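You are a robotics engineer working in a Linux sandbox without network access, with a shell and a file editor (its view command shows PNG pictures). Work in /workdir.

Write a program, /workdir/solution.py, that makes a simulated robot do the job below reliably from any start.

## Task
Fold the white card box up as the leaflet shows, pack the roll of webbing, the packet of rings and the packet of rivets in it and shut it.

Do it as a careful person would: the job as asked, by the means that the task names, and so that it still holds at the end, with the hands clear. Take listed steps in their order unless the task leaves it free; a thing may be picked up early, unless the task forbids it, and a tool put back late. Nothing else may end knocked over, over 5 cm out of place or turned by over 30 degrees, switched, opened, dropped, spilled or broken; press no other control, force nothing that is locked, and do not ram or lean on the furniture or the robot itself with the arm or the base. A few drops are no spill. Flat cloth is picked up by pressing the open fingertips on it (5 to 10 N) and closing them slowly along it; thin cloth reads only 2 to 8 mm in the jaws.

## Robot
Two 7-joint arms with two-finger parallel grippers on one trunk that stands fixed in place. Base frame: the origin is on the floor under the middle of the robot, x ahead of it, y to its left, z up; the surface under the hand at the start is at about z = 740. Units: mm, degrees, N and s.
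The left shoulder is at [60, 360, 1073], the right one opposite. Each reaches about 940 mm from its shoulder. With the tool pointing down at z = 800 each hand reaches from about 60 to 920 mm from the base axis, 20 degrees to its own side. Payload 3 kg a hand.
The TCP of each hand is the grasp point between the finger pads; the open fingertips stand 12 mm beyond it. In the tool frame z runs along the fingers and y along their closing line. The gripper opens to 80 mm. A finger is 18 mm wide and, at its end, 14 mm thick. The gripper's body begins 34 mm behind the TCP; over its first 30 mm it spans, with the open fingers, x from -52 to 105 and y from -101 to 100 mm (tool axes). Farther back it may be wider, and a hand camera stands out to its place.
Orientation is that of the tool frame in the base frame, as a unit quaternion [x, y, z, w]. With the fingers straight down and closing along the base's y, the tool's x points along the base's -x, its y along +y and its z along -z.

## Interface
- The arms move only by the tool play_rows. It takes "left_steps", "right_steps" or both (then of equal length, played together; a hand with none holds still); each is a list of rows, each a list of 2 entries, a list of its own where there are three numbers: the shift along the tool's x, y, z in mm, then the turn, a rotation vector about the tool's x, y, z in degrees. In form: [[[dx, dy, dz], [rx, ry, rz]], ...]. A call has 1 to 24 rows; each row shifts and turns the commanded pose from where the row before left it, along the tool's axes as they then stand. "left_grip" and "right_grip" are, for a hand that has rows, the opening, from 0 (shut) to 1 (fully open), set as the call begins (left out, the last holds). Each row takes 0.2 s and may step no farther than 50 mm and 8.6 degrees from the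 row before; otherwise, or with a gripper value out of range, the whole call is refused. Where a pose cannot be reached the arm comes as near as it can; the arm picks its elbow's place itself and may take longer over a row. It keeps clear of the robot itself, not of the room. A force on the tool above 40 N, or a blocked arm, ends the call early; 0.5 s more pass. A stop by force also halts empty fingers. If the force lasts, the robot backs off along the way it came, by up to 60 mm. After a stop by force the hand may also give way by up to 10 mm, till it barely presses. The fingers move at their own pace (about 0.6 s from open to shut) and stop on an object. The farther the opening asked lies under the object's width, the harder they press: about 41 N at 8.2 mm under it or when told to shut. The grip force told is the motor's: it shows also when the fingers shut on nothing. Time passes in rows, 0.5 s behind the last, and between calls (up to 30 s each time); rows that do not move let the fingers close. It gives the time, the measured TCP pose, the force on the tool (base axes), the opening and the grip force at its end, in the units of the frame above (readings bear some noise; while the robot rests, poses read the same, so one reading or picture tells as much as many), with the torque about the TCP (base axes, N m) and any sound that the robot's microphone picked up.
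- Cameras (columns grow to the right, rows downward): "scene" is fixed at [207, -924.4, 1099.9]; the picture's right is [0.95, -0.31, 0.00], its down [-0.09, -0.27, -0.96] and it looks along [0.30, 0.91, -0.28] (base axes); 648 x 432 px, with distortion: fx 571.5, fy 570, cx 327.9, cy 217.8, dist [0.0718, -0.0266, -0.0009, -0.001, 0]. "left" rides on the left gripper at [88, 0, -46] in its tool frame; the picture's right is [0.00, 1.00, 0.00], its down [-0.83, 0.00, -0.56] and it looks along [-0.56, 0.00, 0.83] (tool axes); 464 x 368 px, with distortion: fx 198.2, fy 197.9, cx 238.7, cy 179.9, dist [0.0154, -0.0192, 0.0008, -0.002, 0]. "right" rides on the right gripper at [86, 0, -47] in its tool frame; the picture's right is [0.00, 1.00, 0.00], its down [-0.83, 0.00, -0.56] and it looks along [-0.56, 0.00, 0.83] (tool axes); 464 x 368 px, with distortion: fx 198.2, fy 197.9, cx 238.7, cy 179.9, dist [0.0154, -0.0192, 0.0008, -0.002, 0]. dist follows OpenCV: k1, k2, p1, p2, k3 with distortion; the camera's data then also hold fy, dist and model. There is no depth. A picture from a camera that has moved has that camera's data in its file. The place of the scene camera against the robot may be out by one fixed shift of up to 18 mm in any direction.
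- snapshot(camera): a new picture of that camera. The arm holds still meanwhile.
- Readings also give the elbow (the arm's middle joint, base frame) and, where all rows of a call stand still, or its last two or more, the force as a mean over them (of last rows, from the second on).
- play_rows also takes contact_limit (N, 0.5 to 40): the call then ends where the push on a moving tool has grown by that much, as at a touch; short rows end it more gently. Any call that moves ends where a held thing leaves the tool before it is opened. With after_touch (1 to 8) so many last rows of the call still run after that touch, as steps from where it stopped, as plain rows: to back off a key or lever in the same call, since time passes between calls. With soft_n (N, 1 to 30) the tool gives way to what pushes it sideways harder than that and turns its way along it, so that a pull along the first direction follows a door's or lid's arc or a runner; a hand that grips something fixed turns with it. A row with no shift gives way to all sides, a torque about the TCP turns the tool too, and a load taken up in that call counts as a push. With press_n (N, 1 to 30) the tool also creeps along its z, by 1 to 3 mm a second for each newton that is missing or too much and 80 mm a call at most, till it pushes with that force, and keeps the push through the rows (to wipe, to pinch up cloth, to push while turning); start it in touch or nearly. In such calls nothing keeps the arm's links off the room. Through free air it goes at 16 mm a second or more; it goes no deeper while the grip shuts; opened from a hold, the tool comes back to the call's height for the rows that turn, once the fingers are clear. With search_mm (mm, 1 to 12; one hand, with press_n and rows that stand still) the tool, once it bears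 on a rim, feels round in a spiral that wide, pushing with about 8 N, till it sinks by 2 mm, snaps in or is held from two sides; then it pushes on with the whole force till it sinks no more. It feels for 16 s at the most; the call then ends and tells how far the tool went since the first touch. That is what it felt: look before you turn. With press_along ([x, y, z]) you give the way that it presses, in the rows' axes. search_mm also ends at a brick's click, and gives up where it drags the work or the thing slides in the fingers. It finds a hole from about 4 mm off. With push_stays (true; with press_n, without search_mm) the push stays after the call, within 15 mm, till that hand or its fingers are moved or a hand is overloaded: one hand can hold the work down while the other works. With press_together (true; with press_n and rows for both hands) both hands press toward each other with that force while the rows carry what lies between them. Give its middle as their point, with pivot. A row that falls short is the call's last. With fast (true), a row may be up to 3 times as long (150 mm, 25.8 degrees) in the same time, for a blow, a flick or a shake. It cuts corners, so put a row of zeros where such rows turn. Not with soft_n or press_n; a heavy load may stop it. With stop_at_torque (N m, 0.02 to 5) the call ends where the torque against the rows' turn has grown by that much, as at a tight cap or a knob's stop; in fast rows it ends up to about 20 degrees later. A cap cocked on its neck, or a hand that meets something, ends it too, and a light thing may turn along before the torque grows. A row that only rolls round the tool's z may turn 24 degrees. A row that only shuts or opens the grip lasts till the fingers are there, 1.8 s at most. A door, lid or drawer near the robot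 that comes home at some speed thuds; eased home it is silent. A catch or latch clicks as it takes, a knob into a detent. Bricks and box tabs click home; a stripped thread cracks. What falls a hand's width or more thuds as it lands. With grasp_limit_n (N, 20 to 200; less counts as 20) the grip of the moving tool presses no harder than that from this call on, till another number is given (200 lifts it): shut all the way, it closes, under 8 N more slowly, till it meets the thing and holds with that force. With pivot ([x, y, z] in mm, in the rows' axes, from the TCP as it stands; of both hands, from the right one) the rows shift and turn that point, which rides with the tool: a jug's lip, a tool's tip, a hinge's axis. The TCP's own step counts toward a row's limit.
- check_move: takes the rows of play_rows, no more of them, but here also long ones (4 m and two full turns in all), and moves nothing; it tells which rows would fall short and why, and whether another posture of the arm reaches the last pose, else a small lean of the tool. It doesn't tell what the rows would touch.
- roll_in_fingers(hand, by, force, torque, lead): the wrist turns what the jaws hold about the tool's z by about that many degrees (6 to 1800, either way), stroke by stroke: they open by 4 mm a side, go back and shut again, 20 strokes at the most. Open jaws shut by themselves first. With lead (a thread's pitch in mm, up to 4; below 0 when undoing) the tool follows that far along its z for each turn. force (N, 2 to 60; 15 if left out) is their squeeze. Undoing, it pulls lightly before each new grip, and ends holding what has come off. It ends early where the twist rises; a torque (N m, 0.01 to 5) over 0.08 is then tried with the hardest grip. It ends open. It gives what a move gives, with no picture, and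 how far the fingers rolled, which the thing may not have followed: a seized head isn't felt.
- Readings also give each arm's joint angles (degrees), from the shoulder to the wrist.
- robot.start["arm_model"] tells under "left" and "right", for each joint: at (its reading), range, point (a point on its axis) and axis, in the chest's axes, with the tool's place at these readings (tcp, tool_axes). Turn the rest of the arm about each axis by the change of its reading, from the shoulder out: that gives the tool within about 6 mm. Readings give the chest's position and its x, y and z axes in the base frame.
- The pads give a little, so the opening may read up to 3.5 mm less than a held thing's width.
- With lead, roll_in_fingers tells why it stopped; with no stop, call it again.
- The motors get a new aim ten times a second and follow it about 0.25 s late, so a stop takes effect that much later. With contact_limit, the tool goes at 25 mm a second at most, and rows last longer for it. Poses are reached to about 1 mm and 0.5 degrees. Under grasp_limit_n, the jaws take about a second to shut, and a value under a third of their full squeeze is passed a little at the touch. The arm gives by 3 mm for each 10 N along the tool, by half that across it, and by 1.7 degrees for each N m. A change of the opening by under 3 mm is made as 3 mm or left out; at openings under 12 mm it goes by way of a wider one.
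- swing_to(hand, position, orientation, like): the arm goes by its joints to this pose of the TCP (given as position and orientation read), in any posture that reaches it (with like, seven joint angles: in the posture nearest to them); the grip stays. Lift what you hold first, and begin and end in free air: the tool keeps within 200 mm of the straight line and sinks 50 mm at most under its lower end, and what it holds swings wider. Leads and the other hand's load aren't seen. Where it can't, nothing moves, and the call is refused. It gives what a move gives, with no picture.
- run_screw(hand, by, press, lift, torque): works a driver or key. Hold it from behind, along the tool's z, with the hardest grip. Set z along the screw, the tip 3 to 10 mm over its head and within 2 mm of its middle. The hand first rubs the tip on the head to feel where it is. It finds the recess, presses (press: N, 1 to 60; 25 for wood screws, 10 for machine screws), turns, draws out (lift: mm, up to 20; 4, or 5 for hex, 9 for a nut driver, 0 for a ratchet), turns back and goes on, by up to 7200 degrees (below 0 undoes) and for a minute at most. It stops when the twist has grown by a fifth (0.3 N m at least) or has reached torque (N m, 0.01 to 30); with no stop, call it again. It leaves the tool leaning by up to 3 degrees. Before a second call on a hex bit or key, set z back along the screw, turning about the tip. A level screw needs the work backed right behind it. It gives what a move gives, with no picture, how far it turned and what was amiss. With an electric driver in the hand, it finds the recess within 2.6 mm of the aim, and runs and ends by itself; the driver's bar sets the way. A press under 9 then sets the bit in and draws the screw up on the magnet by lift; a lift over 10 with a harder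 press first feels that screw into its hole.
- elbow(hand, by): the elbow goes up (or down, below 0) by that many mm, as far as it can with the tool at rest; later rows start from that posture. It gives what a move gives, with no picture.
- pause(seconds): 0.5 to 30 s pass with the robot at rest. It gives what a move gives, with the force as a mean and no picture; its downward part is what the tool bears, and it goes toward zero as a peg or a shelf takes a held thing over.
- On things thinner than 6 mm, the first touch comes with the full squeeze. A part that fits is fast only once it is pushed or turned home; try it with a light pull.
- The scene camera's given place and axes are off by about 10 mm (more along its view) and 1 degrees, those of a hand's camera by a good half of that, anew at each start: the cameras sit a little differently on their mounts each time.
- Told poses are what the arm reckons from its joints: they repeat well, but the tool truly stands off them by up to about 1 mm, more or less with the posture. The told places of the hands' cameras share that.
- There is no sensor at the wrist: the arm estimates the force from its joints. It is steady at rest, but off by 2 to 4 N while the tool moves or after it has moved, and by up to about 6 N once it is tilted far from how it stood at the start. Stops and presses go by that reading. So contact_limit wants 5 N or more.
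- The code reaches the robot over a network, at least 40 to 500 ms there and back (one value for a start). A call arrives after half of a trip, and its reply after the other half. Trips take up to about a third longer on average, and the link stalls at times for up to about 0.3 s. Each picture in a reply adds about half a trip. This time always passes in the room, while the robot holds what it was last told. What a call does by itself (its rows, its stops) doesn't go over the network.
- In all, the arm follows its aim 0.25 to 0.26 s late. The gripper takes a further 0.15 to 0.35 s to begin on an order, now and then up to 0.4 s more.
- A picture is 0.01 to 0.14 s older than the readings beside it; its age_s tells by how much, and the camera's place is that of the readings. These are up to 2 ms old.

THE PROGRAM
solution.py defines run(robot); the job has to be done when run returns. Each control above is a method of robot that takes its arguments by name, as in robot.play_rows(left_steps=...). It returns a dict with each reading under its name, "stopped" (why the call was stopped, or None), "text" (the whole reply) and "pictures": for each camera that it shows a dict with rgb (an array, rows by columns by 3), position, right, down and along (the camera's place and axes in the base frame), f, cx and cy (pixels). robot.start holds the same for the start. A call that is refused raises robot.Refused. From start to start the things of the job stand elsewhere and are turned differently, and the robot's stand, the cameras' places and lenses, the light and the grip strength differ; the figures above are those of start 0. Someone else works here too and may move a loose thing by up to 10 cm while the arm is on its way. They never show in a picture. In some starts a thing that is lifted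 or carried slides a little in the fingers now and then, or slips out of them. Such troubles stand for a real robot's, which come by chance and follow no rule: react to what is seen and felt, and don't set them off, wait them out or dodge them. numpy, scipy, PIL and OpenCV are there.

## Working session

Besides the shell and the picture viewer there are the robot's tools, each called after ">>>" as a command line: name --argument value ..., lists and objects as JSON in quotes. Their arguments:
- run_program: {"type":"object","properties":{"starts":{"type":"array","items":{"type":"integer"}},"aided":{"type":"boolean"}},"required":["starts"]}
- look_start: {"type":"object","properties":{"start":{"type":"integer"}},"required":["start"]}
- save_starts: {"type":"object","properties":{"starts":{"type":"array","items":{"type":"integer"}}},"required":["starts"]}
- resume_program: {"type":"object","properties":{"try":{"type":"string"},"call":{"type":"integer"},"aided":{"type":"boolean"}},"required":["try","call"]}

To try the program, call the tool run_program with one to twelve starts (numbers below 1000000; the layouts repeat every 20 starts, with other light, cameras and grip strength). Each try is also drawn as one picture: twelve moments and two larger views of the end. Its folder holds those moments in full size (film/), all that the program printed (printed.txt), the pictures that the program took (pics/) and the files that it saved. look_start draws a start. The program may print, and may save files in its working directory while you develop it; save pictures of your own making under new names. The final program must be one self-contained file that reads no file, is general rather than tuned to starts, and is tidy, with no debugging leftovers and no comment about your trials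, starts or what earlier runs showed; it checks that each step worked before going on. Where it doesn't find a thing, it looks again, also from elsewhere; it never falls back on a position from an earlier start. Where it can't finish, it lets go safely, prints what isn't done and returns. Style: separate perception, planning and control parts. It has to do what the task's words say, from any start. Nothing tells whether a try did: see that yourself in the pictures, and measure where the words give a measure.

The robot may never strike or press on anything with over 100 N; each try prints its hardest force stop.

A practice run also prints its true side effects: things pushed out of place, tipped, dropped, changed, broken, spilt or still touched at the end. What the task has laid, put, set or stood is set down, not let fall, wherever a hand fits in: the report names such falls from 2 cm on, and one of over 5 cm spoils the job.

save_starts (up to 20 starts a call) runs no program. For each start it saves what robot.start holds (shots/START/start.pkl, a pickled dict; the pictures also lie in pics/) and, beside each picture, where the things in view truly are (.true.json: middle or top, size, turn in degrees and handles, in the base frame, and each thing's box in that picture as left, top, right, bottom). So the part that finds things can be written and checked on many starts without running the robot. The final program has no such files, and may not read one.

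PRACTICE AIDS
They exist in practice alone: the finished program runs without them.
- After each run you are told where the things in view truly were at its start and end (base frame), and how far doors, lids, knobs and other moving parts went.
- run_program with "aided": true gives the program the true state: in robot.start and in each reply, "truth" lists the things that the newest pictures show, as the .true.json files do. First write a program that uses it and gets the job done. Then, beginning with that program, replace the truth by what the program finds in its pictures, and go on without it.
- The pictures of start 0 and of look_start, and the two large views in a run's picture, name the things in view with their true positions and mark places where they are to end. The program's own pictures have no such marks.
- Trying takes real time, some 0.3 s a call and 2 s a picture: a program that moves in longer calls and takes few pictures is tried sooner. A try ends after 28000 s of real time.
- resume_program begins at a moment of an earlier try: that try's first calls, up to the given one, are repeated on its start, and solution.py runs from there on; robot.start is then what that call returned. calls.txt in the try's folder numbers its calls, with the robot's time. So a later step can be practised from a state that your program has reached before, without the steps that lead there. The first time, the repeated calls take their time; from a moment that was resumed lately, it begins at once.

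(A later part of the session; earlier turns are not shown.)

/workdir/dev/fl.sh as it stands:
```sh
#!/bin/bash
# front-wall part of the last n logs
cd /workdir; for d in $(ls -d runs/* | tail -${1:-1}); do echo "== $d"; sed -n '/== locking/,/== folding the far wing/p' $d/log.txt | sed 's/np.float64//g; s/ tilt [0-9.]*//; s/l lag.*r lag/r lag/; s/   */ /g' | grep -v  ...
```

```bash
cd /workdir; bash dev/fl.sh 8 | grep -v -e reached -e held -e lifted -e back -e free -e 'left [0-9]' -e bite
```

```text
== runs/103_start10
[245] rolled fw 90.5 r 17.9 iw 103.2 tab 47.8 31.3 s 87 86 gap 56.1 g 0.4 clicks 0 r lag[0. 0.8 2.1] F[ 1. -0.5 9. ]
[253] pinched fw 90.5 r 32.5 iw 127.7 tab 21.8 8.2 s 88 88 gap 13.9 g 21.8 clicks 0 r lag[ 0.1 -0.4 7.4] F[-2.7 -5.5 20.5]
[257] pinch 8 fw 90.5 r 55.1 iw 121.7 tab 8.7 3.4 s 88 88 gap 10.6 g 12.5 clicks 0 r lag[ 0.5 -4. 3.6] F[ 5.4 -10.9 10.4]
[261] pinch 7 fw 90.5 r 58.7 iw 120.5 tab 6.7 3.0 s 88 88 gap 9.1 g 13.3 clicks 0 r lag[ 0.5 -2.3 3. ] F[ 1.7 -6. 11.2]
[264] latch pre fw 90.5 r 60.4 iw 119.1 tab 6.6 2.8 s 88 88 gap 9.0 g 12.6 clicks 0 r lag[ 2.1 -0. 8.8] F[ 0. -0.9 23.9]
[266] latch open fw 89.6 r 80.0 iw 99.4 tab 7.5 0.7 s 89 89 gap 13.2 g 0.3 clicks 0 r lag[2.1 1. 6.9] F[ 1.6 1.9 18.4]
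[268] latch 12.0 3 fw 89.6 r 80.3 iw 99.1 tab 7.5 0.6 s 89 89 gap 13.2 g 0.3 clicks 2 r lag[2.7 1.2 8.8] F[ 3.1 2.6 22.3]
[282] inspect t=540 box 460.0 -108.1 -5.0 err 2.0 -1.1 0.0 | est fw=90 r=80 iw=100 | true r=80 fs=89 ffe=90 iw=99 fw=90 nfe=90 ns=89
== runs/103_start13
[233] rolled fw 90.5 r 17.6 iw 103.3 tab 47.9 31.4 s 86 86 gap 55.7 g 0.1 clicks 0 r lag[0.9 1.6 2.6] F[ 1.6 -0.9 10.2]
[241] pinched fw 90.5 r 36.2 iw 127.3 tab 19.2 7.1 s 87 87 gap 12.5 g 38.7 clicks 0 r lag[1. 0.8 7.5] F[-3.1 -5.5 23.7]
[245] pinch 8 fw 90.5 r 56.8 iw 121.0 tab 7.9 3.2 s 88 88 gap 9.8 g 11.3 clicks 0 r lag[ 1.2 -2.1 4. ] F[ 2.3 -11. 14.1]
[249] pinch 7 fw 90.5 r 59.3 iw 119.9 tab 6.8 2.9 s 88 88 gap 9.2 g 8.8 clicks 0 r lag[ 1.1 -0.9 3. ] F[-1.1 -7.1 11.4]
[252] latch pre fw 90.5 r 60.8 iw 118.7 tab 6.6 2.8 s 88 88 gap 9.1 g 8.1 clicks 0 r lag[ 2.4 -0.2 8.5] F[ 2.1 -6.8 23.4]
[254] latch open fw 90.5 r 68.7 iw 108.5 tab 9.1 1.9 s 88 88 gap 13.6 g 1.8 clicks 0 r lag[2.5 1.8 7.6] F[ 0.3 -2. 22.9]
[256] latch 12.0 3 fw 90.5 r 68.8 iw 108.4 tab 9.1 1.9 s 88 88 gap 13.4 g 1.7 clicks 0 r lag[3. 2.1 9.6] F[ 0. -2.6 25.9]
[258] latch 13.1 3 fw 90.5 r 68.8 iw 108.4 tab 9.1 1.9 s 88 88 gap 13.4 g 0.8 clicks 0 r lag[ 3.3 2.2 10.7] F[-0.6 -3. 28.7]
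[260] latch 13.2 4 fw 90.6 r 68.8 iw 108.5 tab 9.0 1.9 s 88 88 gap 13.8 g 2.8 clicks 0 r lag[ 3.5 2.4 10.8] F[ 0.2 -3. 28.2]
[262] latch 13.5 4 fw 90.6 r 68.8 iw 108.6 tab 8.9 1.9 s 88 88 gap 13.8 g 2.8 clicks 0 r lag[ 3.5 2.5 11.1] F[-0.2 -2.6 27.7]
[264] latch 14.0 5 fw 90.6 r 68.8 iw 108.8 tab 8.8 1.9 s 88 88 gap 14.2 g 3.9 clicks 0 r lag[ 3.8 2.9 11.5] F[ 0.1 -0.3 30. ]
[266] latch 14.0 5 fw 90.6 r 68.8 iw 108.9 tab 8.7 1.9 s 88 88 gap 14.2 g 3.6 clicks 0 r lag[ 3.8 2.7 11.4] F[ 0.3 -0.4 30. ]
[268] latch 14.0 6 fw 90.6 r 68.8 iw 109.1 tab 8.5 1.9 s 88 88 gap 14.3 g 4.2 clicks 0 r lag[ 3.9 3.3 11.4] F[-0.3 1.1 29.4]
[273] pinch 8 fw 90.3 r 63.8 iw 115.9 tab 6.6 2.5 s 88 88 gap 9.2 g 6.5 clicks 0 r lag[ 0.7 -0.6 2.4] F[-0.3 -4.7 8.7]
[277] latch pre fw 90.1 r 66.8 iw 112.9 tab 6.7 2.1 s 88 88 gap 9.4 g 7.6 clicks 0 r lag[2.6 0.2 9. ] F[ 0.9 -6.9 22.9]
[279] latch open fw 90.5 r 68.6 iw 109.8 tab 8.0 1.9 s 88 88 gap 13.4 g 0.6 clicks 0 r lag[2.5 1.5 8.6] F[ 0. -4.1 22.8]
[281] latch 13.0 3 fw 90.5 r 68.6 iw 109.8 tab 8.0 1.9 s 88 88 gap 13.4 g 0.7 clicks 0 r lag[ 3. 1.8 10.6] F[ 1.4 -3.9 27.1]
[283] latch 13.7 3 fw 90.5 r 68.6 iw 109.8 tab 8.0 1.9 s 88 88 gap 13.4 g 1.0 clicks 0 r lag[ 3.2 1.9 11.3] F[ 1.4 -3.5 27.2]
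[285] latch 14.3 4 fw 90.6 r 68.6 iw 109.8 tab 8.0 1.9 s 88 88 gap 13.8 g 1.4 clicks 0 r lag[ 3.4 2.3 11.9] F[ 2. -4. 29.1]
[287] latch 14.3 4 fw 90.5 r 68.6 iw 109.8 tab 8.0 1.9 s 88 88 gap 13.8 g 1.3 clicks 0 r lag[ 3.4 2.3 11.9] F[ 2.2 -4. 29.4]
[289] latch 14.3 5 fw 90.6 r 68.6 iw 109.9 tab 7.9 1.9 s 88 88 gap 14.2 g 3.0 clicks 0 r lag[ 3.4 2.7 11.9] F[ 1.4 -3.4 29.1]
[291] latch 14.3 5 fw 90.6 r 68.6 iw 109.9 tab 7.9 1.9 s 88 88 gap 14.0 g 2.9 clicks 0 r lag[ 3.4 2.7 11.9] F[ 1.6 -3.5 29.3]
[293] latch 14.3 6 fw 90.6 r 68.5 iw 110.0 tab 7.9 1.9 s 88 88 gap 14.3 g 4.5 clicks 0 r lag[ 3.7 3.3 11.9] F[ 0.6 -0.5 29. ]
[298] pinch 8 fw 90.4 r 63.3 iw 116.3 tab 6.6 2.5 s 88 88 gap 9.4 g 5.7 clicks 0 r lag[ 0.3 -0.6 2.3] F[ 0.2 -5.3 7.2]
[302] latch pre fw 90.0 r 68.0 iw 111.6 tab 6.9 2.0 s 88 88 gap 9.5 g 5.8 clicks 0 r lag[2.1 0.2 8.6] F[ 1.5 -5.8 22.9]
[304] latch open fw 90.5 r 68.5 iw 110.0 tab 7.9 1.9 s 88 88 gap 13.4 g 1.2 clicks 0 r lag[2.2 1.2 8.6] F[ 0.5 -3.5 20.6]
[306] latch 13.0 3 fw 90.5 r 68.6 iw 109.9 tab 7.9 1.9 s 88 88 gap 13.4 g 0.4 clicks 0 r lag[ 2.7 1.4 10.6] F[ 1.6 -3.5 27.8]
[308] latch 13.4 3 fw 90.5 r 68.6 iw 109.9 tab 7.9 1.9 s 88 88 gap 13.4 g 0.2 clicks 0 r lag[ 2.8 1.6 11.1] F[ 1.7 -3.3 28. ]
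[310] latch 13.8 4 fw 90.6 r 68.5 iw 110.0 tab 7.9 1.9 s 88 88 gap 13.8 g 1.4 clicks 0 r lag[ 3. 1.9 11.4] F[ 1.8 -4.8 27.6]
[312] latch 14.3 4 fw 90.6 r 68.5 iw 110.0 tab 7.9 1.9 s 88 88 gap 13.7 g 2.0 clicks 0 r lag[ 3.1 2. 11.9] F[ 0.7 -4.9 30.1]
[314] latch 14.3 5 fw 90.6 r 68.5 iw 110.1 tab 7.8 1.9 s 88 88 gap 14.2 g 3.0 clicks 0 r lag[ 3.2 2.4 11.9] F[ 2. -4.7 29.2]
[316] latch 14.3 5 fw 90.6 r 68.5 iw 110.1 tab 7.8 1.9 s 88 88 gap 14.0 g 3.3 clicks 0 r lag[ 3.2 2.4 11.9] F[ 2.1 -4.7 29.6]
[318] latch 14.3 6 fw 90.5 r 84.8 iw 95.7 tab 6.5 -0.0 s 89 89 gap 13.3 g 0.0 clicks 2 r lag[ 3.4 3.1 10.3] F[ 5.7 -0.4 24.4]
[328] inspect t=604 box 474.7 -103.1 -10.0 err 1.7 0.9 0.0 | est fw=89 r=79 iw=100 | true r=84 fs=89 ffe=90 iw=95 fw=90 nfe=90 ns=89
== runs/103_start19
[230] rolled fw 90.8 r 54.5 iw 55.0 tab 56.2 38.0 s 85 85 gap 56.2 g 0.0 clicks 0 r lag[1.5 1.3 5.4] F[-1.1 -4.3 12.8]
[240] pinched fw 88.8 r 85.1 iw 79.5 tab 21.0 2.3 s 89 90 gap 13.5 g 41.8 clicks 0 r lag[1.5 1.8 6.5] F[-5. 4.4 12.9]
[244] pinch 8 fw 89.8 r 69.7 iw 108.4 tab 8.3 1.9 s 89 89 gap 10.2 g 13.9 clicks 0 r lag[ 2.9 -0.7 7.2] F[ 0.9 -1.1 17.2]
[248] pinch 7 fw 89.9 r 70.8 iw 109.3 tab 6.5 1.7 s 89 89 gap 9.3 g 11.1 clicks 0 r lag[ 0.5 -0.5 2.3] F[-1.8 -0.1 4.1]
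[252] latch pre fw 89.6 r 80.4 iw 100.0 tab 6.5 0.6 s 89 89 gap 9.3 g 11.6 clicks 2 r lag[2.5 0.3 7.8] F[-3.3 1. 16.9]
[254] latch open fw 89.8 r 85.0 iw 95.5 tab 6.5 0.0 s 89 89 gap 13.5 g 0.1 clicks 2 r lag[2.5 0.6 7.4] F[-0.3 -1.1 12.5]
[268] inspect t=529 box 585.3 -104.8 -10.9 err 1.3 0.2 0.1 | est fw=90 r=80 iw=100 | true r=85 fs=89 ffe=90 iw=94 fw=90 nfe=90 ns=89
== runs/103_start4
[208] rolled fw 90.6 r 43.4 iw 74.4 tab 52.0 32.2 s 87 86 gap 56.5 g 0.4 clicks 0 r lag[1.1 1.5 3.6] F[1.4 0.9 8.8]
[216] pinched fw 90.5 r 56.8 iw 121.4 tab 7.5 3.2 s 88 88 gap 8.8 g 24.4 clicks 0 r lag[ 0.8 -0.2 3.4] F[2.8 4.1 8.2]
[234] inspect t=592 box 461.9 -105.0 -10.7 err 1.9 -1.0 0.3 | est fw=52 r=26 iw=72 | true iw=70 fs=88 r=30 fw=52
[245] rolled fw 85.5 r 29.9 iw 69.6 tab 51.8 53.9 s 88 88 gap 80.0 g 0.0 clicks 0 r lag[-0.3 -0.8 -0.4] F[0.1 1.9 0.5]
[257] pinched fw 69.3 r 18.6 iw 101.8 tab 34.0 47.2 s 90 90 gap 48.5 g 41.2 clicks 0 r lag[0.7 3. 9.3] F[-4.2 -4.3 23.1]
[276] inspect t=670 box 465.4 -105.6 -10.5 err 2.4 -1.6 0.5 | est fw=51 r=24 iw=68 | true fs=90 r=20 ns=90
[288] rolled fw 68.7 r 33.5 iw 87.4 tab 35.2 46.9 s 90 90 gap 55.2 g 0.1 clicks 0 r lag[1.3 0.4 3.6] F[-2.6 0.1 11. ]
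[298] pinched fw 90.6 r 54.4 iw 123.1 tab 8.0 3.4 s 91 90 gap 9.0 g 25.0 clicks 0 r lag[0.5 1. 2.2] F[-0.6 -2.4 5.7]
[302] pinch 8 fw 90.5 r 58.7 iw 120.7 tab 6.6 3.0 s 91 90 gap 9.0 g 13.9 clicks 0 r lag[ 0.7 -0.4 3. ] F[2.7 1.7 7.8]
[306] latch pre fw 90.5 r 60.6 iw 118.9 tab 6.6 2.8 s 91 90 gap 9.0 g 14.3 clicks 0 r lag[2.4 0.5 9.6] F[ 0.4 3.7 24.2]
[308] latch open fw 90.4 r 68.7 iw 109.5 tab 8.2 1.9 s 91 90 gap 13.5 g 1.5 clicks 0 r lag[2.7 1.7 8.9] F[ 0.5 -1.3 20.9]
[310] latch 13.0 3 fw 90.4 r 68.8 iw 109.4 tab 8.2 1.9 s 91 90 gap 13.2 g 1.4 clicks 0 r lag[ 3.2 1.9 10.8] F[ 1.3 -1.1 27.2]
[312] latch 13.6 3 fw 90.3 r 68.9 iw 109.4 tab 8.1 1.9 s 91 90 gap 13.2 g 1.8 clicks 0 r lag[ 3.3 2. 11.4] F[ 1.4 -1. 27.5]
[314] latch 14.2 4 fw 90.5 r 68.7 iw 109.7 tab 8.0 1.9 s 91 90 gap 13.8 g 3.2 clicks 0 r lag[ 3.5 2.4 12. ] F[ 0.9 -0.8 30.9]
[316] latch 14.2 4 fw 90.5 r 68.7 iw 109.8 tab 7.9 1.9 s 91 90 gap 13.8 g 3.4 clicks 0 r lag[ 3.6 2.4 12. ] F[ 0.8 -0.9 31. ]
[318] latch 14.2 5 fw 90.5 r 68.6 iw 110.0 tab 7.8 1.9 s 91 90 gap 14.2 g 4.8 clicks 0 r lag[ 3.5 2.7 12. ] F[ 2. -3. 30.4]
[320] latch 14.2 5 fw 89.8 r 84.7 iw 95.8 tab 6.5 0.1 s 91 90 gap 13.2 g 1.2 clicks 2 r lag[ 3.4 2.4 10.6] F[ 3.8 -2.9 25.1]
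[334] inspect t=776 box 465.9 -105.1 -10.1 err 3.9 -1.1 0.9 | est fw=89 r=80 iw=100 | true r=85 ffe=90 iw=94 fw=90 nfe=90
== runs/103_start5
[239] rolled fw 81.1 r 13.0 iw 113.9 tab 39.4 33.9 s 90 90 gap 56.3 g 0.2 clicks 0 r lag[0.9 0.8 3.4] F[-3.3 -0.1 12.7]
[247] pinched fw 90.6 r 34.7 iw 131.5 tab 16.7 6.5 s 90 90 gap 11.7 g 29.1 clicks 0 r lag[3.2 7.3 6. ] F[-1.9 16.4 16.1]
[251] pinch 8 fw 90.6 r 58.3 iw 121.0 tab 6.6 3.0 s 91 91 gap 11.0 g 7.1 clicks 0 r lag[3. 3.7 2.9] F[ 3.1 11.9 8.3]
[255] pinch 7 fw 90.5 r 59.1 iw 120.3 tab 6.6 2.9 s 91 91 gap 9.0 g 17.2 clicks 0 r lag[2.5 2.2 2.8] F[ 2.2 6.2 10.9]
[257] latch pre fw 90.5 r 59.9 iw 119.6 tab 6.5 2.9 s 91 91 gap 9.0 g 17.4 clicks 0 r lag[3.4 1.1 7.7] F[-0.1 1.2 23.1]
[259] latch open fw 90.5 r 68.7 iw 109.4 tab 8.3 1.9 s 90 90 gap 14.1 g 3.1 clicks 0 r lag[3.4 1.9 7. ] F[ 2.6 3.7 17. ]
[261] latch 11.0 3 fw 90.5 r 68.7 iw 109.5 tab 8.2 1.9 s 90 90 gap 13.8 g 2.3 clicks 0 r lag[3.9 2.3 8.9] F[ 1.5 2.1 23.6]
[263] latch 12.9 3 fw 90.4 r 68.8 iw 109.5 tab 8.1 1.9 s 90 90 gap 13.8 g 2.6 clicks 0 r lag[ 4.4 2.6 10.8] F[ 2.4 3.4 30.3]
[265] latch 12.9 4 fw 90.5 r 68.7 iw 109.6 tab 8.1 1.9 s 90 90 gap 14.2 g 3.6 clicks 0 r lag[ 4.5 2.9 10.9] F[ 2.2 1.1 30.1]
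[267] latch 12.9 4 fw 90.5 r 68.7 iw 109.7 tab 8.0 1.9 s 90 90 gap 14.1 g 3.0 clicks 0 r lag[ 4.5 2.9 10.8] F[ 2.2 1. 30. ]
[269] latch 12.9 5 fw 90.5 r 68.6 iw 109.9 tab 7.9 1.9 s 90 90 gap 14.7 g 5.3 clicks 0 r lag[ 4.5 3.2 10.8] F[ 2.4 2.6 29.8]
[271] latch 12.9 5 fw 90.5 r 68.6 iw 110.0 tab 7.8 1.9 s 90 90 gap 14.7 g 4.4 clicks 0 r lag[ 4.5 3.2 10.8] F[ 1.8 2.6 29.4]
[273] latch 12.9 6 fw 90.1 r 85.2 iw 95.3 tab 6.5 -0.0 s 90 90 gap 13.8 g 2.5 clicks 2 r lag[4.6 3.7 9.2] F[ 3.3 4.6 25.8]
[287] inspect t=551 box 408.2 -96.7 -9.3 err 2.2 0.3 0.7 | est fw=90 r=80 iw=100 | true r=84 fs=90 ffe=90 iw=95 fw=90 nfe=90 ns=90
== runs/103_start6
[242] rolled fw 90.5 r 38.2 iw 80.9 tab 50.9 31.7 s 87 85 gap 55.8 g 0.1 clicks 0 r lag[0.7 1.5 3.2] F[ 0.6 -2. 10.7]
[250] pinched fw 90.6 r 52.6 iw 123.4 tab 9.3 3.7 s 88 87 gap 9.0 g 34.6 clicks 0 r lag[ 0.5 -0.6 5.7] F[-1.9 -8.4 18.6]
[254] pinch 8 fw 90.5 r 58.9 iw 119.8 tab 7.2 3.0 s 88 88 gap 9.5 g 9.2 clicks 0 r lag[ 0.7 -2.4 3.2] F[ 0.9 -11.2 13. ]
[256] latch pre fw 90.5 r 59.9 iw 119.1 tab 7.0 2.9 s 88 88 gap 9.4 g 8.0 clicks 0 r lag[ 1.7 -0.2 7.8] F[ 2. -7.3 22.3]
[258] latch open fw 90.5 r 68.7 iw 108.6 tab 9.0 1.9 s 88 88 gap 13.7 g 2.5 clicks 0 r lag[1.6 1.3 6.7] F[-0.1 -2.2 19.2]
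[260] latch 11.0 3 fw 90.5 r 68.8 iw 108.6 tab 8.9 1.9 s 88 88 gap 13.5 g 1.5 clicks 0 r lag[2.1 1.7 8.6] F[ 1. -3.6 25.3]
[262] latch 12.3 3 fw 90.5 r 68.8 iw 108.6 tab 8.9 1.9 s 88 88 gap 13.3 g 1.3 clicks 0 r lag[2.4 1.8 9.9] F[ 0.1 -4.1 27.8]
[264] latch 12.8 4 fw 90.6 r 68.8 iw 108.7 tab 8.8 1.9 s 88 88 gap 13.9 g 3.2 clicks 0 r lag[ 2.6 2.2 10.3] F[-0.4 -2.6 30.3]
[266] latch 12.8 4 fw 90.5 r 68.8 iw 108.8 tab 8.8 1.9 s 88 88 gap 13.9 g 2.4 clicks 0 r lag[ 2.6 2.2 10.3] F[-0.2 -2.6 30.8]
[268] latch 12.8 5 fw 90.6 r 68.8 iw 108.9 tab 8.7 1.9 s 88 88 gap 14.0 g 3.8 clicks 0 r lag[ 2.6 2.6 10.4] F[ 0.9 -3.3 30.3]
[270] latch 12.8 5 fw 90.6 r 68.8 iw 109.0 tab 8.6 1.9 s 88 88 gap 14.0 g 3.2 clicks 0 r lag[ 2.7 2.6 10.4] F[ 0.7 -3.3 30.1]
[272] latch 12.8 6 fw 90.6 r 68.8 iw 109.1 tab 8.5 1.9 s 88 88 gap 14.2 g 4.5 clicks 0 r lag[ 2.8 3.2 10.3] F[ 0.9 0.7 28. ]
[277] pinch 8 fw 90.2 r 65.3 iw 114.5 tab 6.5 2.3 s 88 88 gap 9.0 g 23.8 clicks 0 r lag[ 0.4 -1. 2.4] F[ 0.5 -4.9 9.8]
[280] latch pre fw 90.2 r 65.3 iw 114.5 tab 6.5 2.3 s 88 88 gap 9.0 g 23.7 clicks 0 r lag[ 1.9 -0.2 8.3] F[-0.1 -5.2 22.1]
[282] latch open fw 90.5 r 68.7 iw 109.2 tab 8.5 1.9 s 88 88 gap 13.5 g 1.9 clicks 0 r lag[2.2 1.2 7.9] F[ 1.4 -3.7 20.6]
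[284] latch 12.0 3 fw 90.5 r 68.7 iw 109.2 tab 8.5 1.9 s 88 88 gap 13.3 g 1.3 clicks 0 r lag[2.7 1.6 9.7] F[ 2.6 -4.6 25.3]
[286] latch 13.3 3 fw 90.5 r 68.8 iw 109.2 tab 8.4 1.9 s 88 88 gap 13.3 g 1.6 clicks 0 r lag[ 3. 1.7 11. ] F[ 2.6 -2.7 27.5]
[288] latch 13.9 4 fw 90.5 r 68.7 iw 109.3 tab 8.4 1.9 s 88 88 gap 13.7 g 2.5 clicks 0 r lag[ 3.2 2.3 11.5] F[ 1.8 -3.9 30.2]
[290] latch 13.9 4 fw 90.5 r 68.7 iw 109.3 tab 8.4 1.9 s 88 88 gap 13.5 g 2.1 clicks 0 r lag[ 3.2 2.3 11.5] F[ 1.8 -3.8 30.6]
[292] latch 13.9 5 fw 90.6 r 68.7 iw 109.4 tab 8.3 1.9 s 88 88 gap 14.0 g 3.7 clicks 0 r lag[ 3.2 2.6 11.6] F[ 2.6 -3. 30.3]
[294] latch 13.9 5 fw 90.6 r 68.7 iw 109.5 tab 8.2 1.9 s 88 88 gap 14.0 g 3.5 clicks 0 r lag[ 3.2 2.6 11.6] F[ 2.8 -2.7 30.8]
[296] latch 13.9 6 fw 90.6 r 68.6 iw 109.6 tab 8.2 1.9 s 88 88 gap 14.0 g 4.6 clicks 0 r lag[ 3.2 3.2 11.5] F[ 1.9 -0.8 30.7]
[301] pinch 8 fw 90.3 r 64.7 iw 115.1 tab 6.5 2.4 s 88 88 gap 9.0 g 20.5 clicks 0 r lag[ 0.2 -1. 2.5] F[ 1.1 -4.1 9.6]
[304] latch pre fw 90.3 r 64.7 iw 115.1 tab 6.5 2.4 s 88 88 gap 9.0 g 20.9 clicks 0 r lag[ 1.7 -0.2 8.5] F[ 0.7 -4.3 22.3]
[306] latch open fw 90.5 r 68.7 iw 109.2 tab 8.5 1.9 s 88 88 gap 13.3 g 1.3 clicks 0 r lag[1.9 1.3 8. ] F[ 2.3 -1.5 20.8]
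[308] latch 12.0 3 fw 90.5 r 68.7 iw 109.2 tab 8.5 1.9 s 88 88 gap 13.3 g 0.7 clicks 0 r lag[1.8 1.7 9.7] F[ 0. -2.6 27. ]
[310] latch 12.7 3 fw 90.5 r 68.8 iw 109.2 tab 8.4 1.9 s 88 88 gap 13.3 g 1.3 clicks 0 r lag[ 2. 1.8 10.4] F[ 2.9 -1.4 28.8]
[312] latch 12.8 4 fw 90.5 r 68.7 iw 109.3 tab 8.4 1.9 s 88 88 gap 13.7 g 2.0 clicks 0 r lag[ 2.2 2.2 10.4] F[ 0.4 -1.7 29.6]
[314] latch 12.8 4 fw 90.5 r 68.7 iw 109.3 tab 8.4 1.9 s 88 88 gap 13.7 g 2.5 clicks 0 r lag[ 2.2 2.2 10.4] F[ 0.3 -1.5 29.5]
[316] latch 12.8 5 fw 90.5 r 68.7 iw 109.4 tab 8.3 1.9 s 88 88 gap 14.0 g 4.2 clicks 0 r lag[ 2.2 2.4 10.5] F[ 0.3 -0.7 28.8]
[318] latch 12.9 5 fw 90.5 r 68.7 iw 109.5 tab 8.2 1.9 s 88 88 gap 14.0 g 4.5 clicks 0 r lag[ 2.2 2.5 10.6] F[ 0.5 -0.6 29. ]
[320] latch 12.9 6 fw 90.5 r 68.6 iw 109.7 tab 8.1 1.9 s 88 88 gap 14.2 g 5.4 clicks 0 r lag[ 2.3 3. 10.5] F[ 0. 1.1 27.4]
[330] inspect t=617 box 424.3 -103.7 -5.0 err 1.3 0.3 0.0 | est fw=52 r=38 iw=72 | true iw=72 fs=88 r=40 fw=52
[341] rolled fw 86.1 r 39.5 iw 71.5 tab 51.3 42.4 s 88 88 gap 79.9 g 0.0 clicks 0 r lag[-0.1 -0.5 0.7] F[ 1.3 -1.3 1.2]
[353] pinched fw 90.5 r 60.1 iw 119.4 tab 6.5 2.8 s 88 88 gap 8.6 g 27.4 clicks 0 r lag[0. 0.8 2. ] F[1. 0.1 6.8]
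[357] pinch 8 fw 90.4 r 61.8 iw 117.8 tab 6.5 2.7 s 88 88 gap 9.2 g 5.6 clicks 0 r lag[ 0.5 -0.7 2.4] F[1.5 0.9 7.2]
[362] latch pre fw 89.9 r 70.9 iw 109.2 tab 6.5 1.7 s 88 88 gap 9.2 g 25.1 clicks 0 r lag[2.5 0.3 9.6] F[ 2.1 -2.2 25.3]
[364] latch open fw 90.4 r 82.2 iw 97.1 tab 7.6 0.3 s 89 89 gap 13.1 g 0.7 clicks 2 r lag[2.5 1.7 8.2] F[ 1.6 0.3 21.2]
[374] inspect t=683 box 424.7 -103.0 -4.9 err 1.7 0.0 0.1 | est fw=89 r=79 iw=100 | true r=82 ffe=90 iw=97 fw=90 nfe=90
== runs/103_start7
[213] rolled fw 90.5 r 38.4 iw 77.2 tab 52.4 34.5 s 86 87 gap 56.2 g 0.0 clicks 0 r lag[0.7 1. 4.3] F[0.5 2.8 8.5]
[225] pinched fw 90.5 r 50.2 iw 123.4 tab 11.3 4.1 s 87 88 gap 10.1 g 20.4 clicks 0 r lag[1. 0.4 5. ] F[-0.5 4.2 11.3]
[229] pinch 8 fw 90.5 r 56.0 iw 121.0 tab 8.6 3.3 s 88 88 gap 10.6 g 9.6 clicks 0 r lag[ 1.4 -2.3 3.1] F[-0.6 6.4 9.5]
[233] pinch 7 fw 90.5 r 58.4 iw 120.4 tab 7.1 3.0 s 88 88 gap 9.4 g 9.2 clicks 0 r lag[ 0.5 -1.1 2.8] F[-0.1 5.3 9.1]
[237] latch pre fw 90.5 r 60.8 iw 118.7 tab 6.6 2.8 s 88 88 gap 9.1 g 8.3 clicks 0 r lag[ 2.4 -0.6 9.4] F[ 0.7 5.6 22.4]
[239] latch open fw 90.5 r 68.7 iw 109.1 tab 8.6 1.9 s 88 88 gap 13.9 g 2.4 clicks 0 r lag[2.8 0.7 8.6] F[ 0.2 3.8 18.9]
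[241] latch 13.0 3 fw 90.5 r 68.7 iw 109.1 tab 8.6 1.9 s 88 88 gap 13.7 g 1.0 clicks 0 r lag[ 3.3 1. 10.6] F[-0.8 4.9 23.8]
[243] latch 14.9 3 fw 90.5 r 68.8 iw 109.1 tab 8.5 1.9 s 88 88 gap 13.7 g 1.0 clicks 0 r lag[ 3.8 1.2 12.4] F[-1.1 2.5 27.7]
[245] latch 15.3 4 fw 90.5 r 68.8 iw 109.2 tab 8.4 1.9 s 88 88 gap 14.2 g 2.6 clicks 0 r lag[ 4. 1.5 12.9] F[ 0. 2.7 27.6]
[247] latch 15.8 4 fw 90.5 r 68.8 iw 109.2 tab 8.4 1.9 s 88 88 gap 14.2 g 2.4 clicks 0 r lag[ 4.2 1.5 13.4] F[-0.7 3. 30.5]
[249] latch 15.8 5 fw 90.6 r 68.7 iw 109.3 tab 8.4 1.9 s 88 88 gap 14.9 g 4.3 clicks 0 r lag[ 4.2 1.8 13.4] F[ 0.5 3.7 31.7]
[251] latch 15.8 5 fw 90.6 r 68.7 iw 109.4 tab 8.3 1.9 s 88 88 gap 14.8 g 4.0 clicks 0 r lag[ 4.2 1.8 13.3] F[ 0.8 3.8 32.2]
[253] latch 15.8 6 fw 90.6 r 68.7 iw 109.5 tab 8.2 1.9 s 88 88 gap 15.5 g 5.5 clicks 0 r lag[ 4.3 1.9 13.3] F[ 1.4 1.9 30.9]
[258] pinch 8 fw 90.2 r 65.1 iw 114.7 tab 6.5 2.3 s 88 88 gap 9.2 g 4.4 clicks 0 r lag[ 0.6 -1.5 2.3] F[-1. 4.7 5.3]
[264] latch pre fw 89.8 r 72.5 iw 107.1 tab 7.0 1.5 s 88 88 gap 9.7 g 5.5 clicks 0 r lag[ 3.2 0.3 10.4] F[-1.2 2.3 22.9]
[266] latch open fw 90.1 r 82.7 iw 96.9 tab 7.3 0.3 s 89 89 gap 13.4 g 0.8 clicks 2 r lag[3.3 1.2 9.4] F[ 2.4 0.1 19.9]
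[280] inspect t=539 box 545.2 -105.9 -10.5 err 1.2 0.1 0.5 | est fw=88 r=80 iw=100 | true r=83 fs=89 ffe=90 iw=96 fw=90 ns=89
== runs/103_start9
[270] rolled fw 90.5 r 15.9 iw 104.6 tab 47.9 31.8 s 87 87 gap 56.3 g 0.0 clicks 0 r lag[0.4 0.9 3.1] F[0.5 1.5 9.9]
[278] pinched fw 90.5 r 33.8 iw 129.1 tab 19.5 7.4 s 88 88 gap 13.0 g 37.0 clicks 0 r lag[0.4 0.9 7.5] F[-4.1 1.9 23.3]
[282] pinch 8 fw 90.5 r 56.9 iw 120.9 tab 7.9 3.2 s 89 89 gap 10.0 g 9.8 clicks 0 r lag[ 0.8 -2.7 3.9] F[ 1.7 -7.7 14.7]
[286] pinch 7 fw 90.5 r 58.8 iw 120.6 tab 6.6 3.0 s 89 89 gap 9.0 g 15.1 clicks 0 r lag[ 0.8 -1.2 3.2] F[ 1.2 -4.1 12. ]
[288] latch pre fw 90.5 r 59.9 iw 119.6 tab 6.5 2.9 s 89 89 gap 9.0 g 15.7 clicks 0 r lag[ 2.1 -0.6 8.1] F[ 0.7 -4.5 23. ]
[290] latch open fw 90.5 r 68.6 iw 109.8 tab 8.0 1.9 s 89 89 gap 13.4 g 1.0 clicks 0 r lag[2.3 0.7 7.2] F[-0.1 -0.5 20. ]
[292] latch 11.0 3 fw 90.5 r 68.6 iw 109.8 tab 8.0 1.9 s 89 89 gap 13.3 g 0.9 clicks 0 r lag[2.8 1. 9.1] F[ 1.2 -0.8 24.8]
[294] latch 12.5 3 fw 90.5 r 68.6 iw 109.7 tab 8.1 1.9 s 89 89 gap 13.2 g 0.5 clicks 0 r lag[ 3.2 1.2 10.6] F[ 0.4 -1.3 27.7]
[296] latch 13.0 4 fw 90.6 r 68.6 iw 109.8 tab 8.0 1.9 s 89 89 gap 13.7 g 2.5 clicks 0 r lag[ 3.4 1.5 11.1] F[-0.4 -1.1 29.6]
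[298] latch 13.0 4 fw 90.5 r 68.6 iw 109.8 tab 8.0 1.9 s 89 89 gap 13.6 g 2.9 clicks 0 r lag[ 3.4 1.5 11.1] F[-0.2 -0.7 30. ]
[300] latch 13.0 5 fw 90.6 r 68.5 iw 109.9 tab 8.0 1.9 s 89 89 gap 13.8 g 3.2 clicks 0 r lag[ 3.4 2.2 11. ] F[ 2.1 -1. 28.9]
[302] latch 13.0 5 fw 90.6 r 68.5 iw 110.0 tab 7.9 1.9 s 89 89 gap 13.8 g 3.1 clicks 0 r lag[ 3.4 2.2 11. ] F[ 2.2 0.1 28.3]
[304] latch 13.3 6 fw 90.6 r 68.5 iw 110.1 tab 7.8 1.9 s 89 89 gap 14.1 g 3.9 clicks 0 r lag[ 3.6 2.6 11.3] F[ 3.2 0.1 29.1]
[309] pinch 8 fw 90.4 r 62.7 iw 116.9 tab 6.6 2.6 s 89 89 gap 9.2 g 4.7 clicks 0 r lag[ 0.7 -0.7 2.8] F[ 0.3 -1.6 9.4]
[314] latch pre fw 89.8 r 74.6 iw 105.2 tab 6.9 1.3 s 89 89 gap 9.7 g 6.5 clicks 0 r lag[2.3 0.3 9.5] F[ 1.1 -1.9 22.3]
[316] latch open fw 90.5 r 81.9 iw 97.8 tab 7.2 0.3 s 89 89 gap 13.4 g 0.1 clicks 2 r lag[2.6 1.3 8.4] F[ 1.7 -0.2 20.9]
[326] inspect t=666 box 444.1 -104.8 -9.8 err 1.1 1.2 0.2 | est fw=89 r=80 iw=100 | true r=81 fs=89 ffe=90 iw=98 fw=90 ns=89
```

```bash
cd /workdir; d=runs/103_start5; head -c 2500 $d/printed.txt; echo; sed -n '/found/p; /== folding the far wing/,$p' $d/log.txt | cut -c1-200; tail -n +265 $d/trace.txt | awk '$1>=295 && $1<=345' | cut -c1-220
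```

```text
[222] STOP ['__enter__', 'pinching', 'work'] stopped in row 1 (right hand): the force on the tool passed its limit at 44 N (the readings are from after the stop); the commanded pose is 
[340] STOP ['rest', 'lift_off', 'work'] left hand out of reach, approached as far as the arm can: row 4 (row 4: the arm would meet the robot's body; short by 25.0 mm and 3.0 degree
[341] STOP ['rest', 'lift_off', 'work'] left hand out of reach, approached as far as the arm can: row 1 (row 1: the arm would meet the robot's body; short by 26.0 mm and 4.0 degree
[342] STOP ['rest', 'lift_off', 'work'] left hand out of reach, approached as far as the arm can: row 1 (row 1: the arm would meet the robot's body; short by 26.0 mm and 4.0 degree
folding the far wing: left hand out of reach, approached as far as the arm can: row 1 (row 1: the arm would meet the robot's body; short by 26.0 mm and 4.0 degrees)
[343] STOP ['rest', 'lift_off', 'work'] left hand out of reach, approached as far as the arm can: row 1 (row 1: the arm would meet the robot's body; short by 14.0 mm and 3.0 degree
[344] STOP ['rest', 'lift_off', 'work'] left hand out of reach, approached as far as the arm can: row 1 (row 1: the arm would meet the robot's body; short by 14.0 mm and 3.0 degree
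[345] STOP ['rest', 'lift_off', 'work'] left hand out of reach, approached as far as the arm can: row 1 (row 1: the arm would meet the robot's body; short by 14.0 mm and 3.0 degree
folding the far wing: left hand out of reach, approached as far as the arm can: row 1 (row 1: the arm would meet the robot's body; short by 14.0 mm and 3.0 degrees)
[346] STOP ['rest', 'lift_off', 'work'] left hand out of reach, approached as far as the arm can: row 1 (row 1: the arm would meet the robot's body; short by 14.0 mm and 3.0 degree
[347] STOP ['rest', 'lift_off', 'work'] left hand out of reach, approached as far as the arm can: row 1 (row 1: the arm would meet the robot's body; short by 14.0 mm and 3.0 degree
[348] STOP ['rest', 'lift_off', 'work'] left hand out of reach, approached as far as the arm can: row 1 (row 1: the arm would meet the robot's body; short by 14.0 mm and 3.0 degree
folding the far wing: left hand out of reach, approached as far as the arm can: row 1 (row 1: the arm would meet the robot's body; short by 14.0 mm and 3.0 degrees)
END folding the far wing GiveUp no success in folding the far wing
[349] STOP ['rest', 'lift_off', 'work'] left hand out of reach, approached as far as the arm can: row 1 (row 1: the arm wou
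[20] found [439.9  -9.7  12.5] [(405, -105.0, -10.0), (375, -105.0, -10.0), (345, -105.0, -5.0)] mirror 1
[287] == folding the far wing
[291] approach 0.76 [-2.8  1.4  0. ] -0.3
[300] approach 0.9 [-1.8  1.2  0. ] 0.1
[308] bite far wing dz 0.40 z 0.4 then 0.8 resisted 4.7
[309]    left 5.3
[323] inspect t=632 box 339.6 -104.1 -5.2 err -1.4 0.9 -0.2 | est fwg=84 | true fwg=85
[327] approach 0.9 [0.1 0.4 0. ] -0.0
315 play_rows lift_off/work | l p[328 138  17] q[ -39   43   61  156 -115   42  118] e[296 459 536] | r p[478  85 110] q[   0   38   45  119  -36   28 -107] e[ 299 -303  548]
316 play_rows rest/travel | l p[328 138  17] q[ -39   43   61  156 -115   42  118] e[296 459 536] | r p[ 478 -360  212] q[-35 -14  36 151  13  41  -9] e[  79 -314  656]
317 play_rows rest/travel | l p[328 138  17] q[ -39   43   61  156 -115   42  118] e[296 459 536] | r p[ 478 -360  212] q[-35 -14  36 151  12  41  -9] e[  79 -314  656]
318 swing_to straighten/_swing | l p[328 138  17] q[ -39   43   61  156 -115   42  118] e[296 459 536] | r p[ 480 -360  212] q[ -2 -11   3 151   1  40   0] e[  81 -357  659]
319 play_rows lift_off/work | l p[327 138 110] q[-62  35  92 161 -78  44  93] e[215 479 595] | r p[ 480 -360  212] q[ -2 -11   3 151   1  40   0] e[  80 -357  659]
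320 play_rows rest/travel | l p[480 360 212] q[-101   54  102  146  -60   66   42] e[ 94 616 533] | r p[ 480 -360  212] q[ -2 -11   3 151   1  40   0] e[  80 -357  659]
321 swing_to straighten/_swing | l p[480 360 212] q[ -1 -11   1 151   0  40   0] e[ 80 359 659] | r p[ 480 -360  212] q[ -2 -11   3 151   1  40   0] e[  80 -357  659]
322 play_rows view_from_above/travel | l p[430 108 261] q[ 14  -3  17 131   9  69  21] e[114 322 653] | r p[ 480 -360  212] q[ -2 -11   3 151   1  40   0] e[  81 -357  659]
324 play_rows rest/travel | l p[480 360 212] q[ -1 -11   1 151   0  40   0] e[ 81 359 659] | r p[ 480 -360  212] q[ -2 -11   3 151   1  40   0] e[  81 -357  659]
325 swing_to straighten/_swing | l p[480 360 212] q[ -1 -11   1 151   0  40   0] e[ 81 359 659] | r p[ 480 -360  212] q[ -2 -11   3 151   1  40   0] e[  81 -357  659]
326 play_rows approach/travel | l p[326 138 110] q[ -2  -6  42 168 -26  14  60] e[ 88 305 654] | r p[ 480 -360  212] q[ -2 -11   3 151   1  40   0] e[  81 -357  659]
328 play_rows bear_down/travel | l p[325 138  23] q[ -39   41   62  157 -114   40  119] e[289 453 547] | r p[ 480 -360  212] q[ -2 -11   3 151   1  40   0] e[  81 -357  659]
329 play_rows bear_down/work | l p[325 139  17] q[ -40   44   62  157 -116   43  118] e[297 465 532] | r p[ 480 -360  212] q[ -2 -11   3 151   1  40   0] e[  81 -357  659]
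330 play_rows take_stand/travel | l p[325 139  17] q[ -40   44   62  157 -116   43  118] e[297 465 532] | r p[482  87 110] q[  21   30   24  120   -9   24 -125] e[ 255 -249  571]
331 play_rows take_stand/travel | l p[325 139  17] q[ -40   44   62  157 -116   43  118] e[297 465 532] | r p[482  88  67] q[  23   35   22  119  -12   20 -124] e[ 273 -236  547]
332 play_rows act/stroke | l p[325 139  17] q[ -40   44   62  157 -116   43  118] e[297 465 532] | r p[482  88  40] q[  24   39   20  118  -13   18 -123] e[ 283 -228  531]
333 play_rows stroke/work | l p[325 139  17] q[ -40   44   62  157 -116   43  118] e[297 465 532] | r p[425  95  20] q[  28   40   21  116  -11   30 -120] e[ 276 -210  527]
334 play_rows stroke/work | l p[325 139  17] q[ -40   44   62  157 -116   43  118] e[297 465 532] | r p[425  95  20] q[  28   40   21  116  -11   30 -120] e[ 276 -210  526]
335 play_rows stroke/work | l p[325 139  17] q[ -40   44   62  157 -116   43  118] e[297 465 532] | r p[475  88  65] q[  23   35   22  120  -12   19 -124] e[ 272 -236  548]
336 play_rows lift_off/work | l p[325 139  17] q[ -40   44   62  157 -116   43  118] e[297 465 533] | r p[474  85 110] q[  20   29   26  121  -10   24 -125] e[ 253 -252  573]
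337 play_rows rest/travel | l p[325 139  17] q[ -40   44   62  157 -116   43  118] e[297 465 532] | r p[ 480 -360  212] q[ -4 -11   4 151   2  40  -1] e[  81 -355  659]
338 play_rows rest/travel | l p[325 139  17] q[ -40   44   62  157 -116   43  118] e[297 465 532] | r p[ 480 -360  212] q[ -4 -11   4 151   1  40  -1] e[  81 -355  659]
339 swing_to straighten/_swing | l p[325 139  17] q[ -40   44   62  157 -116   43  118] e[296 465 533] | r p[ 480 -360  211] q[ -1 -11   1 151   0  40   0] e[  81 -359  659]
340 play_rows lift_off/work | l p[322 140  84] q[-56  38  83 161 -90  44 101] e[240 481 577] | r p[ 480 -360  212] q[ -1 -11   1 151   0  40   0] e[  81 -359  659]
341 play_rows lift_off/work | l p[322 140  84] q[-56  38  83 161 -90  44 101] e[240 481 577] | r p[ 480 -360  212] q[ -1 -11   1 151   0  40   0] e[  81 -359  659]
342 play_rows lift_off/work | l p[322 140  84] q[-56  38  83 161 -90  44 101] e[240 481 577] | r p[ 480 -360  212] q[ -1 -11   1 151   0  40   0] e[  81 -359  659]
343 play_rows lift_off/work | l p[322 140  84] q[-56  38  83 161 -90  44 101] e[240 481 577] | r p[ 480 -360  212] q[ -1 -11   1 151   0  40   0] e[  81 -359  659]
344 play_rows lift_off/work | l p[322 140  84] q[-56  38  83 161 -90  44 101] e[240 481 577] | r p[ 480 -360  212] q[ -1 -11   1 151   0  40   0] e[  81 -359  659]
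345 play_rows lift_off/work | l p[322 140  84] q[-56  38  83 161 -90  44 101] e[240 481 577] | r p[ 480 -360  212] q[ -1 -11   1 151   0  40   0] e[  81 -359  659]
```

View /workdir/runs/103_start5/film.png

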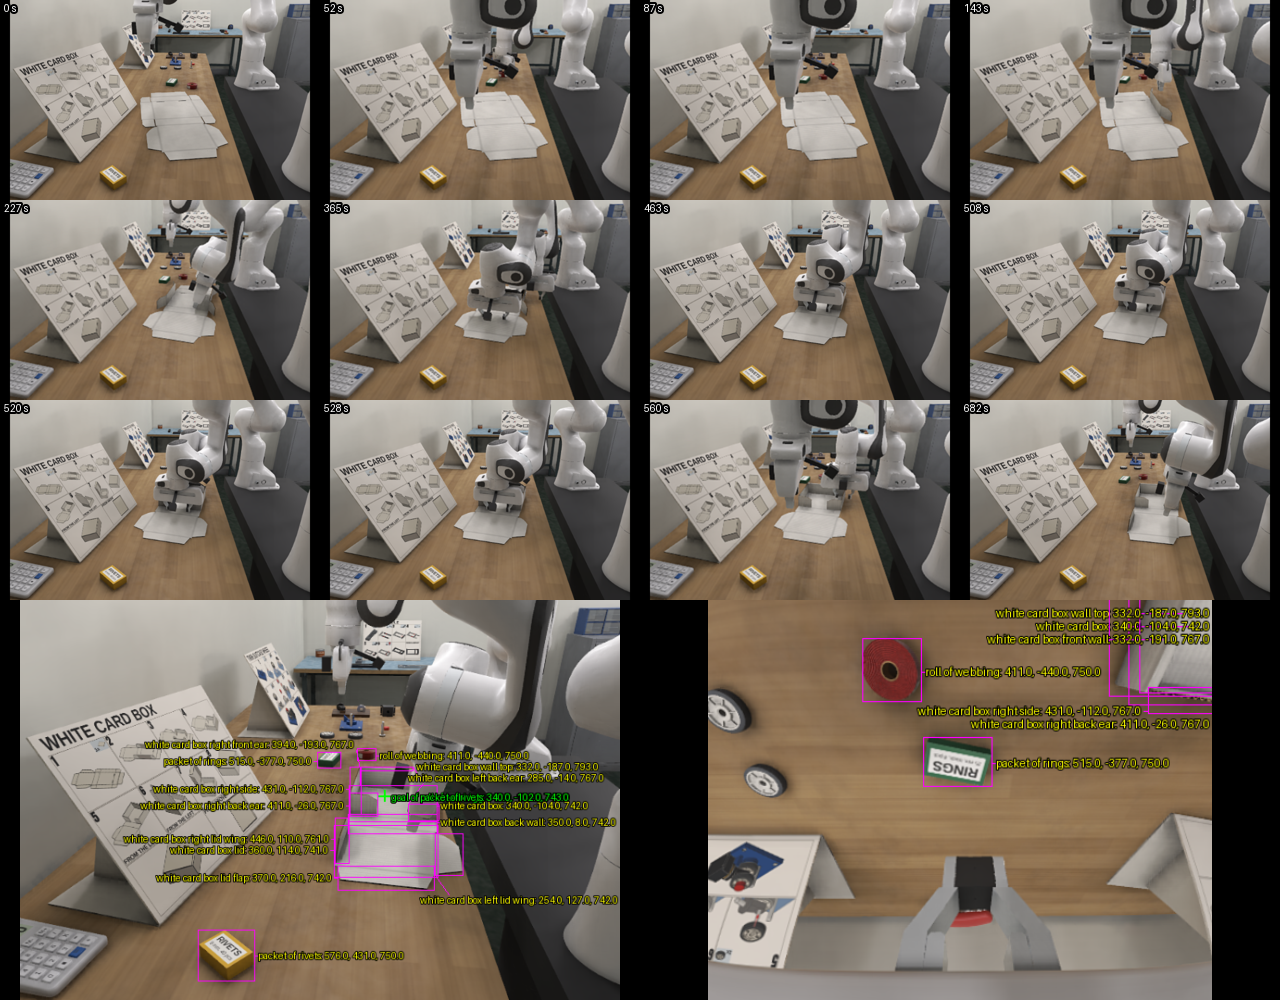

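```bash
cd /workdir; for d in runs/101_* runs/099_start{0,1,2,3,9,16}; do echo $d; grep -E '\] (latch|pinch )' $d/log.txt | sed 's/np.float64//g; s/ tilt [0-9.]*//; s/l lag.*r lag/r lag/; s/   */ /g' | awk '{printf "%s %s r%s g%s F%s | ", $2,$3,$7,$19,$NF} END{print ""}'; done
```

```text
runs/101_start11
pinch 8 r57.9 g8.8 F] | pinch 7 r58.7 g13.0 F6.5] | latch 12.9 r61.2 g13.9 F26.1] | latch 14.7 r63.4 g13.8 F31.3] | latch 14.7 r65.7 g13.5 F31.7] | latch 15.9 r69.0 g13.7 F33.7] | latch 17.1 r72.7 g14.3 F33.5] | latch 17.7 r80.0 g14.1 F35.1] | latch 17.7 r80.2 g14.4 F35.1] | 
runs/101_start12
pinch 8 r58.4 g7.8 F8.9] | latch 13.6 r68.6 g7.4 F25.8] | latch 15.1 r80.2 g8.0 F28.2] | 
runs/101_start14
pinch 8 r58.3 g13.5 F] | latch 13.6 r61.7 g12.7 F27.9] | latch 14.8 r64.4 g12.7 F29.8] | latch 16.0 r69.1 g12.5 F32.3] | latch 16.6 r73.6 g13.6 F32.4] | latch 17.8 r80.2 g13.5 F34.5] | 
runs/101_start15
pinch 8 r58.2 g13.5 F9.9] | latch 12.3 r61.3 g14.3 F27.7] | latch 12.9 r63.3 g13.5 F30.1] | latch 14.7 r67.3 g13.6 F32.6] | latch 14.7 r69.8 g14.9 F32.2] | latch 16.0 r77.1 g14.4 F34.7] | latch 17.2 r80.3 g14.8 F35.1] | 
runs/101_start17
pinch 8 r57.2 g9.8 F16.7] | pinch 7 r59.1 g11.0 F9.2] | latch 13.0 r61.9 g11.7 F] | latch 13.6 r63.9 g11.5 F30.6] | latch 14.8 r67.7 g11.8 F32.5] | latch 14.8 r69.9 g11.3 F30.3] | latch 16.7 r76.2 g11.7 F33.8] | latch 18.5 r80.3 g12.4 F37.4] | 
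runs/101_start18
pinch 8 r58.0 g11.3 F10.8] | latch 12.7 r69.9 g6.8 F25.8] | latch 14.6 r80.5 g7.6 F29.2] | 
runs/101_start8
pinch 8 r56.5 g10.9 F] | pinch 7 r58.7 g18.8 F7.4] | latch 13.6 r60.9 g18.9 F26.7] | latch 14.2 r61.4 g19.1 F30.4] | latch 15.4 r62.2 g18.9 F31.2] | latch 16.7 r63.9 g18.9 F33.5] | latch 16.7 r65.2 g19.2 F34.5] | latch 17.9 r68.2 g19.6 F36.9] | latch 17.9 r70.6 g19.4 F35.8] | latch 17.9 r72.5 g20.3 F35.6] | pinch 8 r64.9 g17.4 F4.9] | latch 13.6 r66.8 g17.0 F27.6] | latch 16.0 r71.3 g17.2 F30.8] | latch 17.2 r73.4 g17.7 F31.3] | latch 17.8 r75.6 g17.6 F34.2] | latch 19.0 r79.0 g18.4 F35.4] | latch 19.0 r80.0 g17.2 F35.2] | 
runs/101_start9
pinch 8 r56.9 g10.0 F13.8] | pinch 7 r58.6 g14.2 F11.5] | latch 10.6 r60.9 g14.5 F27.8] | latch 11.8 r61.5 g14.2 F30.7] | latch 13.0 r63.6 g13.6 F31.9] | latch 13.0 r66.3 g14.4 F31.8] | latch 14.8 r72.3 g14.7 F33.8] | latch 14.8 r79.3 g15.0 F32.2] | latch 15.8 r80.2 g14.9 F36.9] | 
runs/099_start0
pinch 8 r56.8 g10.7 F10.2] | latch 15.9 r80.9 g9.6 F27.9] | 
runs/099_start1
pinch 8 r58.7 g8.1 F10.7] | latch 14.7 r73.0 g8.6 F26.1] | latch 16.9 r80.3 g8.5 F30.7] | 
runs/099_start2
pinch 8 r58.1 g7.4 F11.9] | latch 16.0 r63.7 g7.8 F28.2] | latch 16.0 r67.1 g7.8 F29.7] | latch 17.8 r75.3 g8.8 F30.9] | latch 19.0 r80.3 g8.6 F32.5] | 
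runs/099_start3
pinch 8 r55.5 g12.4 F13.8] | pinch 7 r58.1 g12.5 F8.2] | latch 13.8 r71.2 g12.9 F25.7] | latch 14.4 r80.1 g13.8 F28.3] | 
runs/099_start9
pinch 8 r3.2 g0.0 F1.9] | latch 19.9 r3.2 g0.5 F27.2] | latch 20.5 r3.2 g0.2 F27.8] | latch 20.5 r3.2 g0.8 F27.9] | latch 20.5 r3.2 g0.0 F27.8] | latch 20.5 r3.2 g0.1 F27.7] | latch 20.5 r3.2 g0.0 F27.8] | latch 20.5 r3.2 g0.2 F27.8] | latch 20.5 r3.2 g0.2 F27.7] | pinch 8 r3.2 g0.0 F1.7] | latch 20.3 r3.2 g0.0 F29.7] | latch 20.3 r3.2 g0.0 F30.2] | latch 20.3 r3.2 g0.1 F30.3] | latch 20.3 r3.2 g0.0 F30.5] | latch 20.3 r3.2 g0.1 F30.3] | latch 20.3 r3.2 g0.1 F30.4] | latch 20.3 r3.2 g0.0 F30.4] | latch 20.3 r3.2 g0.1 F30.5] | pinch 8 r3.2 g0.0 F2.4] | latch 19.0 r3.2 g0.2 F27.9] | latch 19.0 r3.2 g0.0 F29.5] | latch 20.2 r3.2 g0.0 F31.3] | latch 20.2 r3.2 g0.0 F31.3] | latch 20.2 r3.2 g0.0 F31.3] | latch 20.2 r3.2 g0.0 F31.3] | latch 20.2 r3.2 g0.2 F31.3] | latch 20.2 r3.2 g0.2 F31.3] | pinch 8 r55.1 g11.4 F16.5] | pinch 7 r59.1 g10.9 F11.6] | latch 10.5 r61.2 g10.2 F28.1] | latch 12.0 r63.5 g11.1 F28.4] | latch 13.4 r66.8 g11.1 F31.9] | latch 14.0 r69.9 g11.3 F32.4] | latch 14.6 r75.9 g11.5 F32.1] | latch 16.3 r80.2 g11.5 F34.3] | 
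runs/099_start16
pinch 8 r52.6 g12.3 F11.8] | pinch 7 r56.7 g10.9 F3.1] | latch 15.1 r80.7 g8.7 F24.3] | 
```

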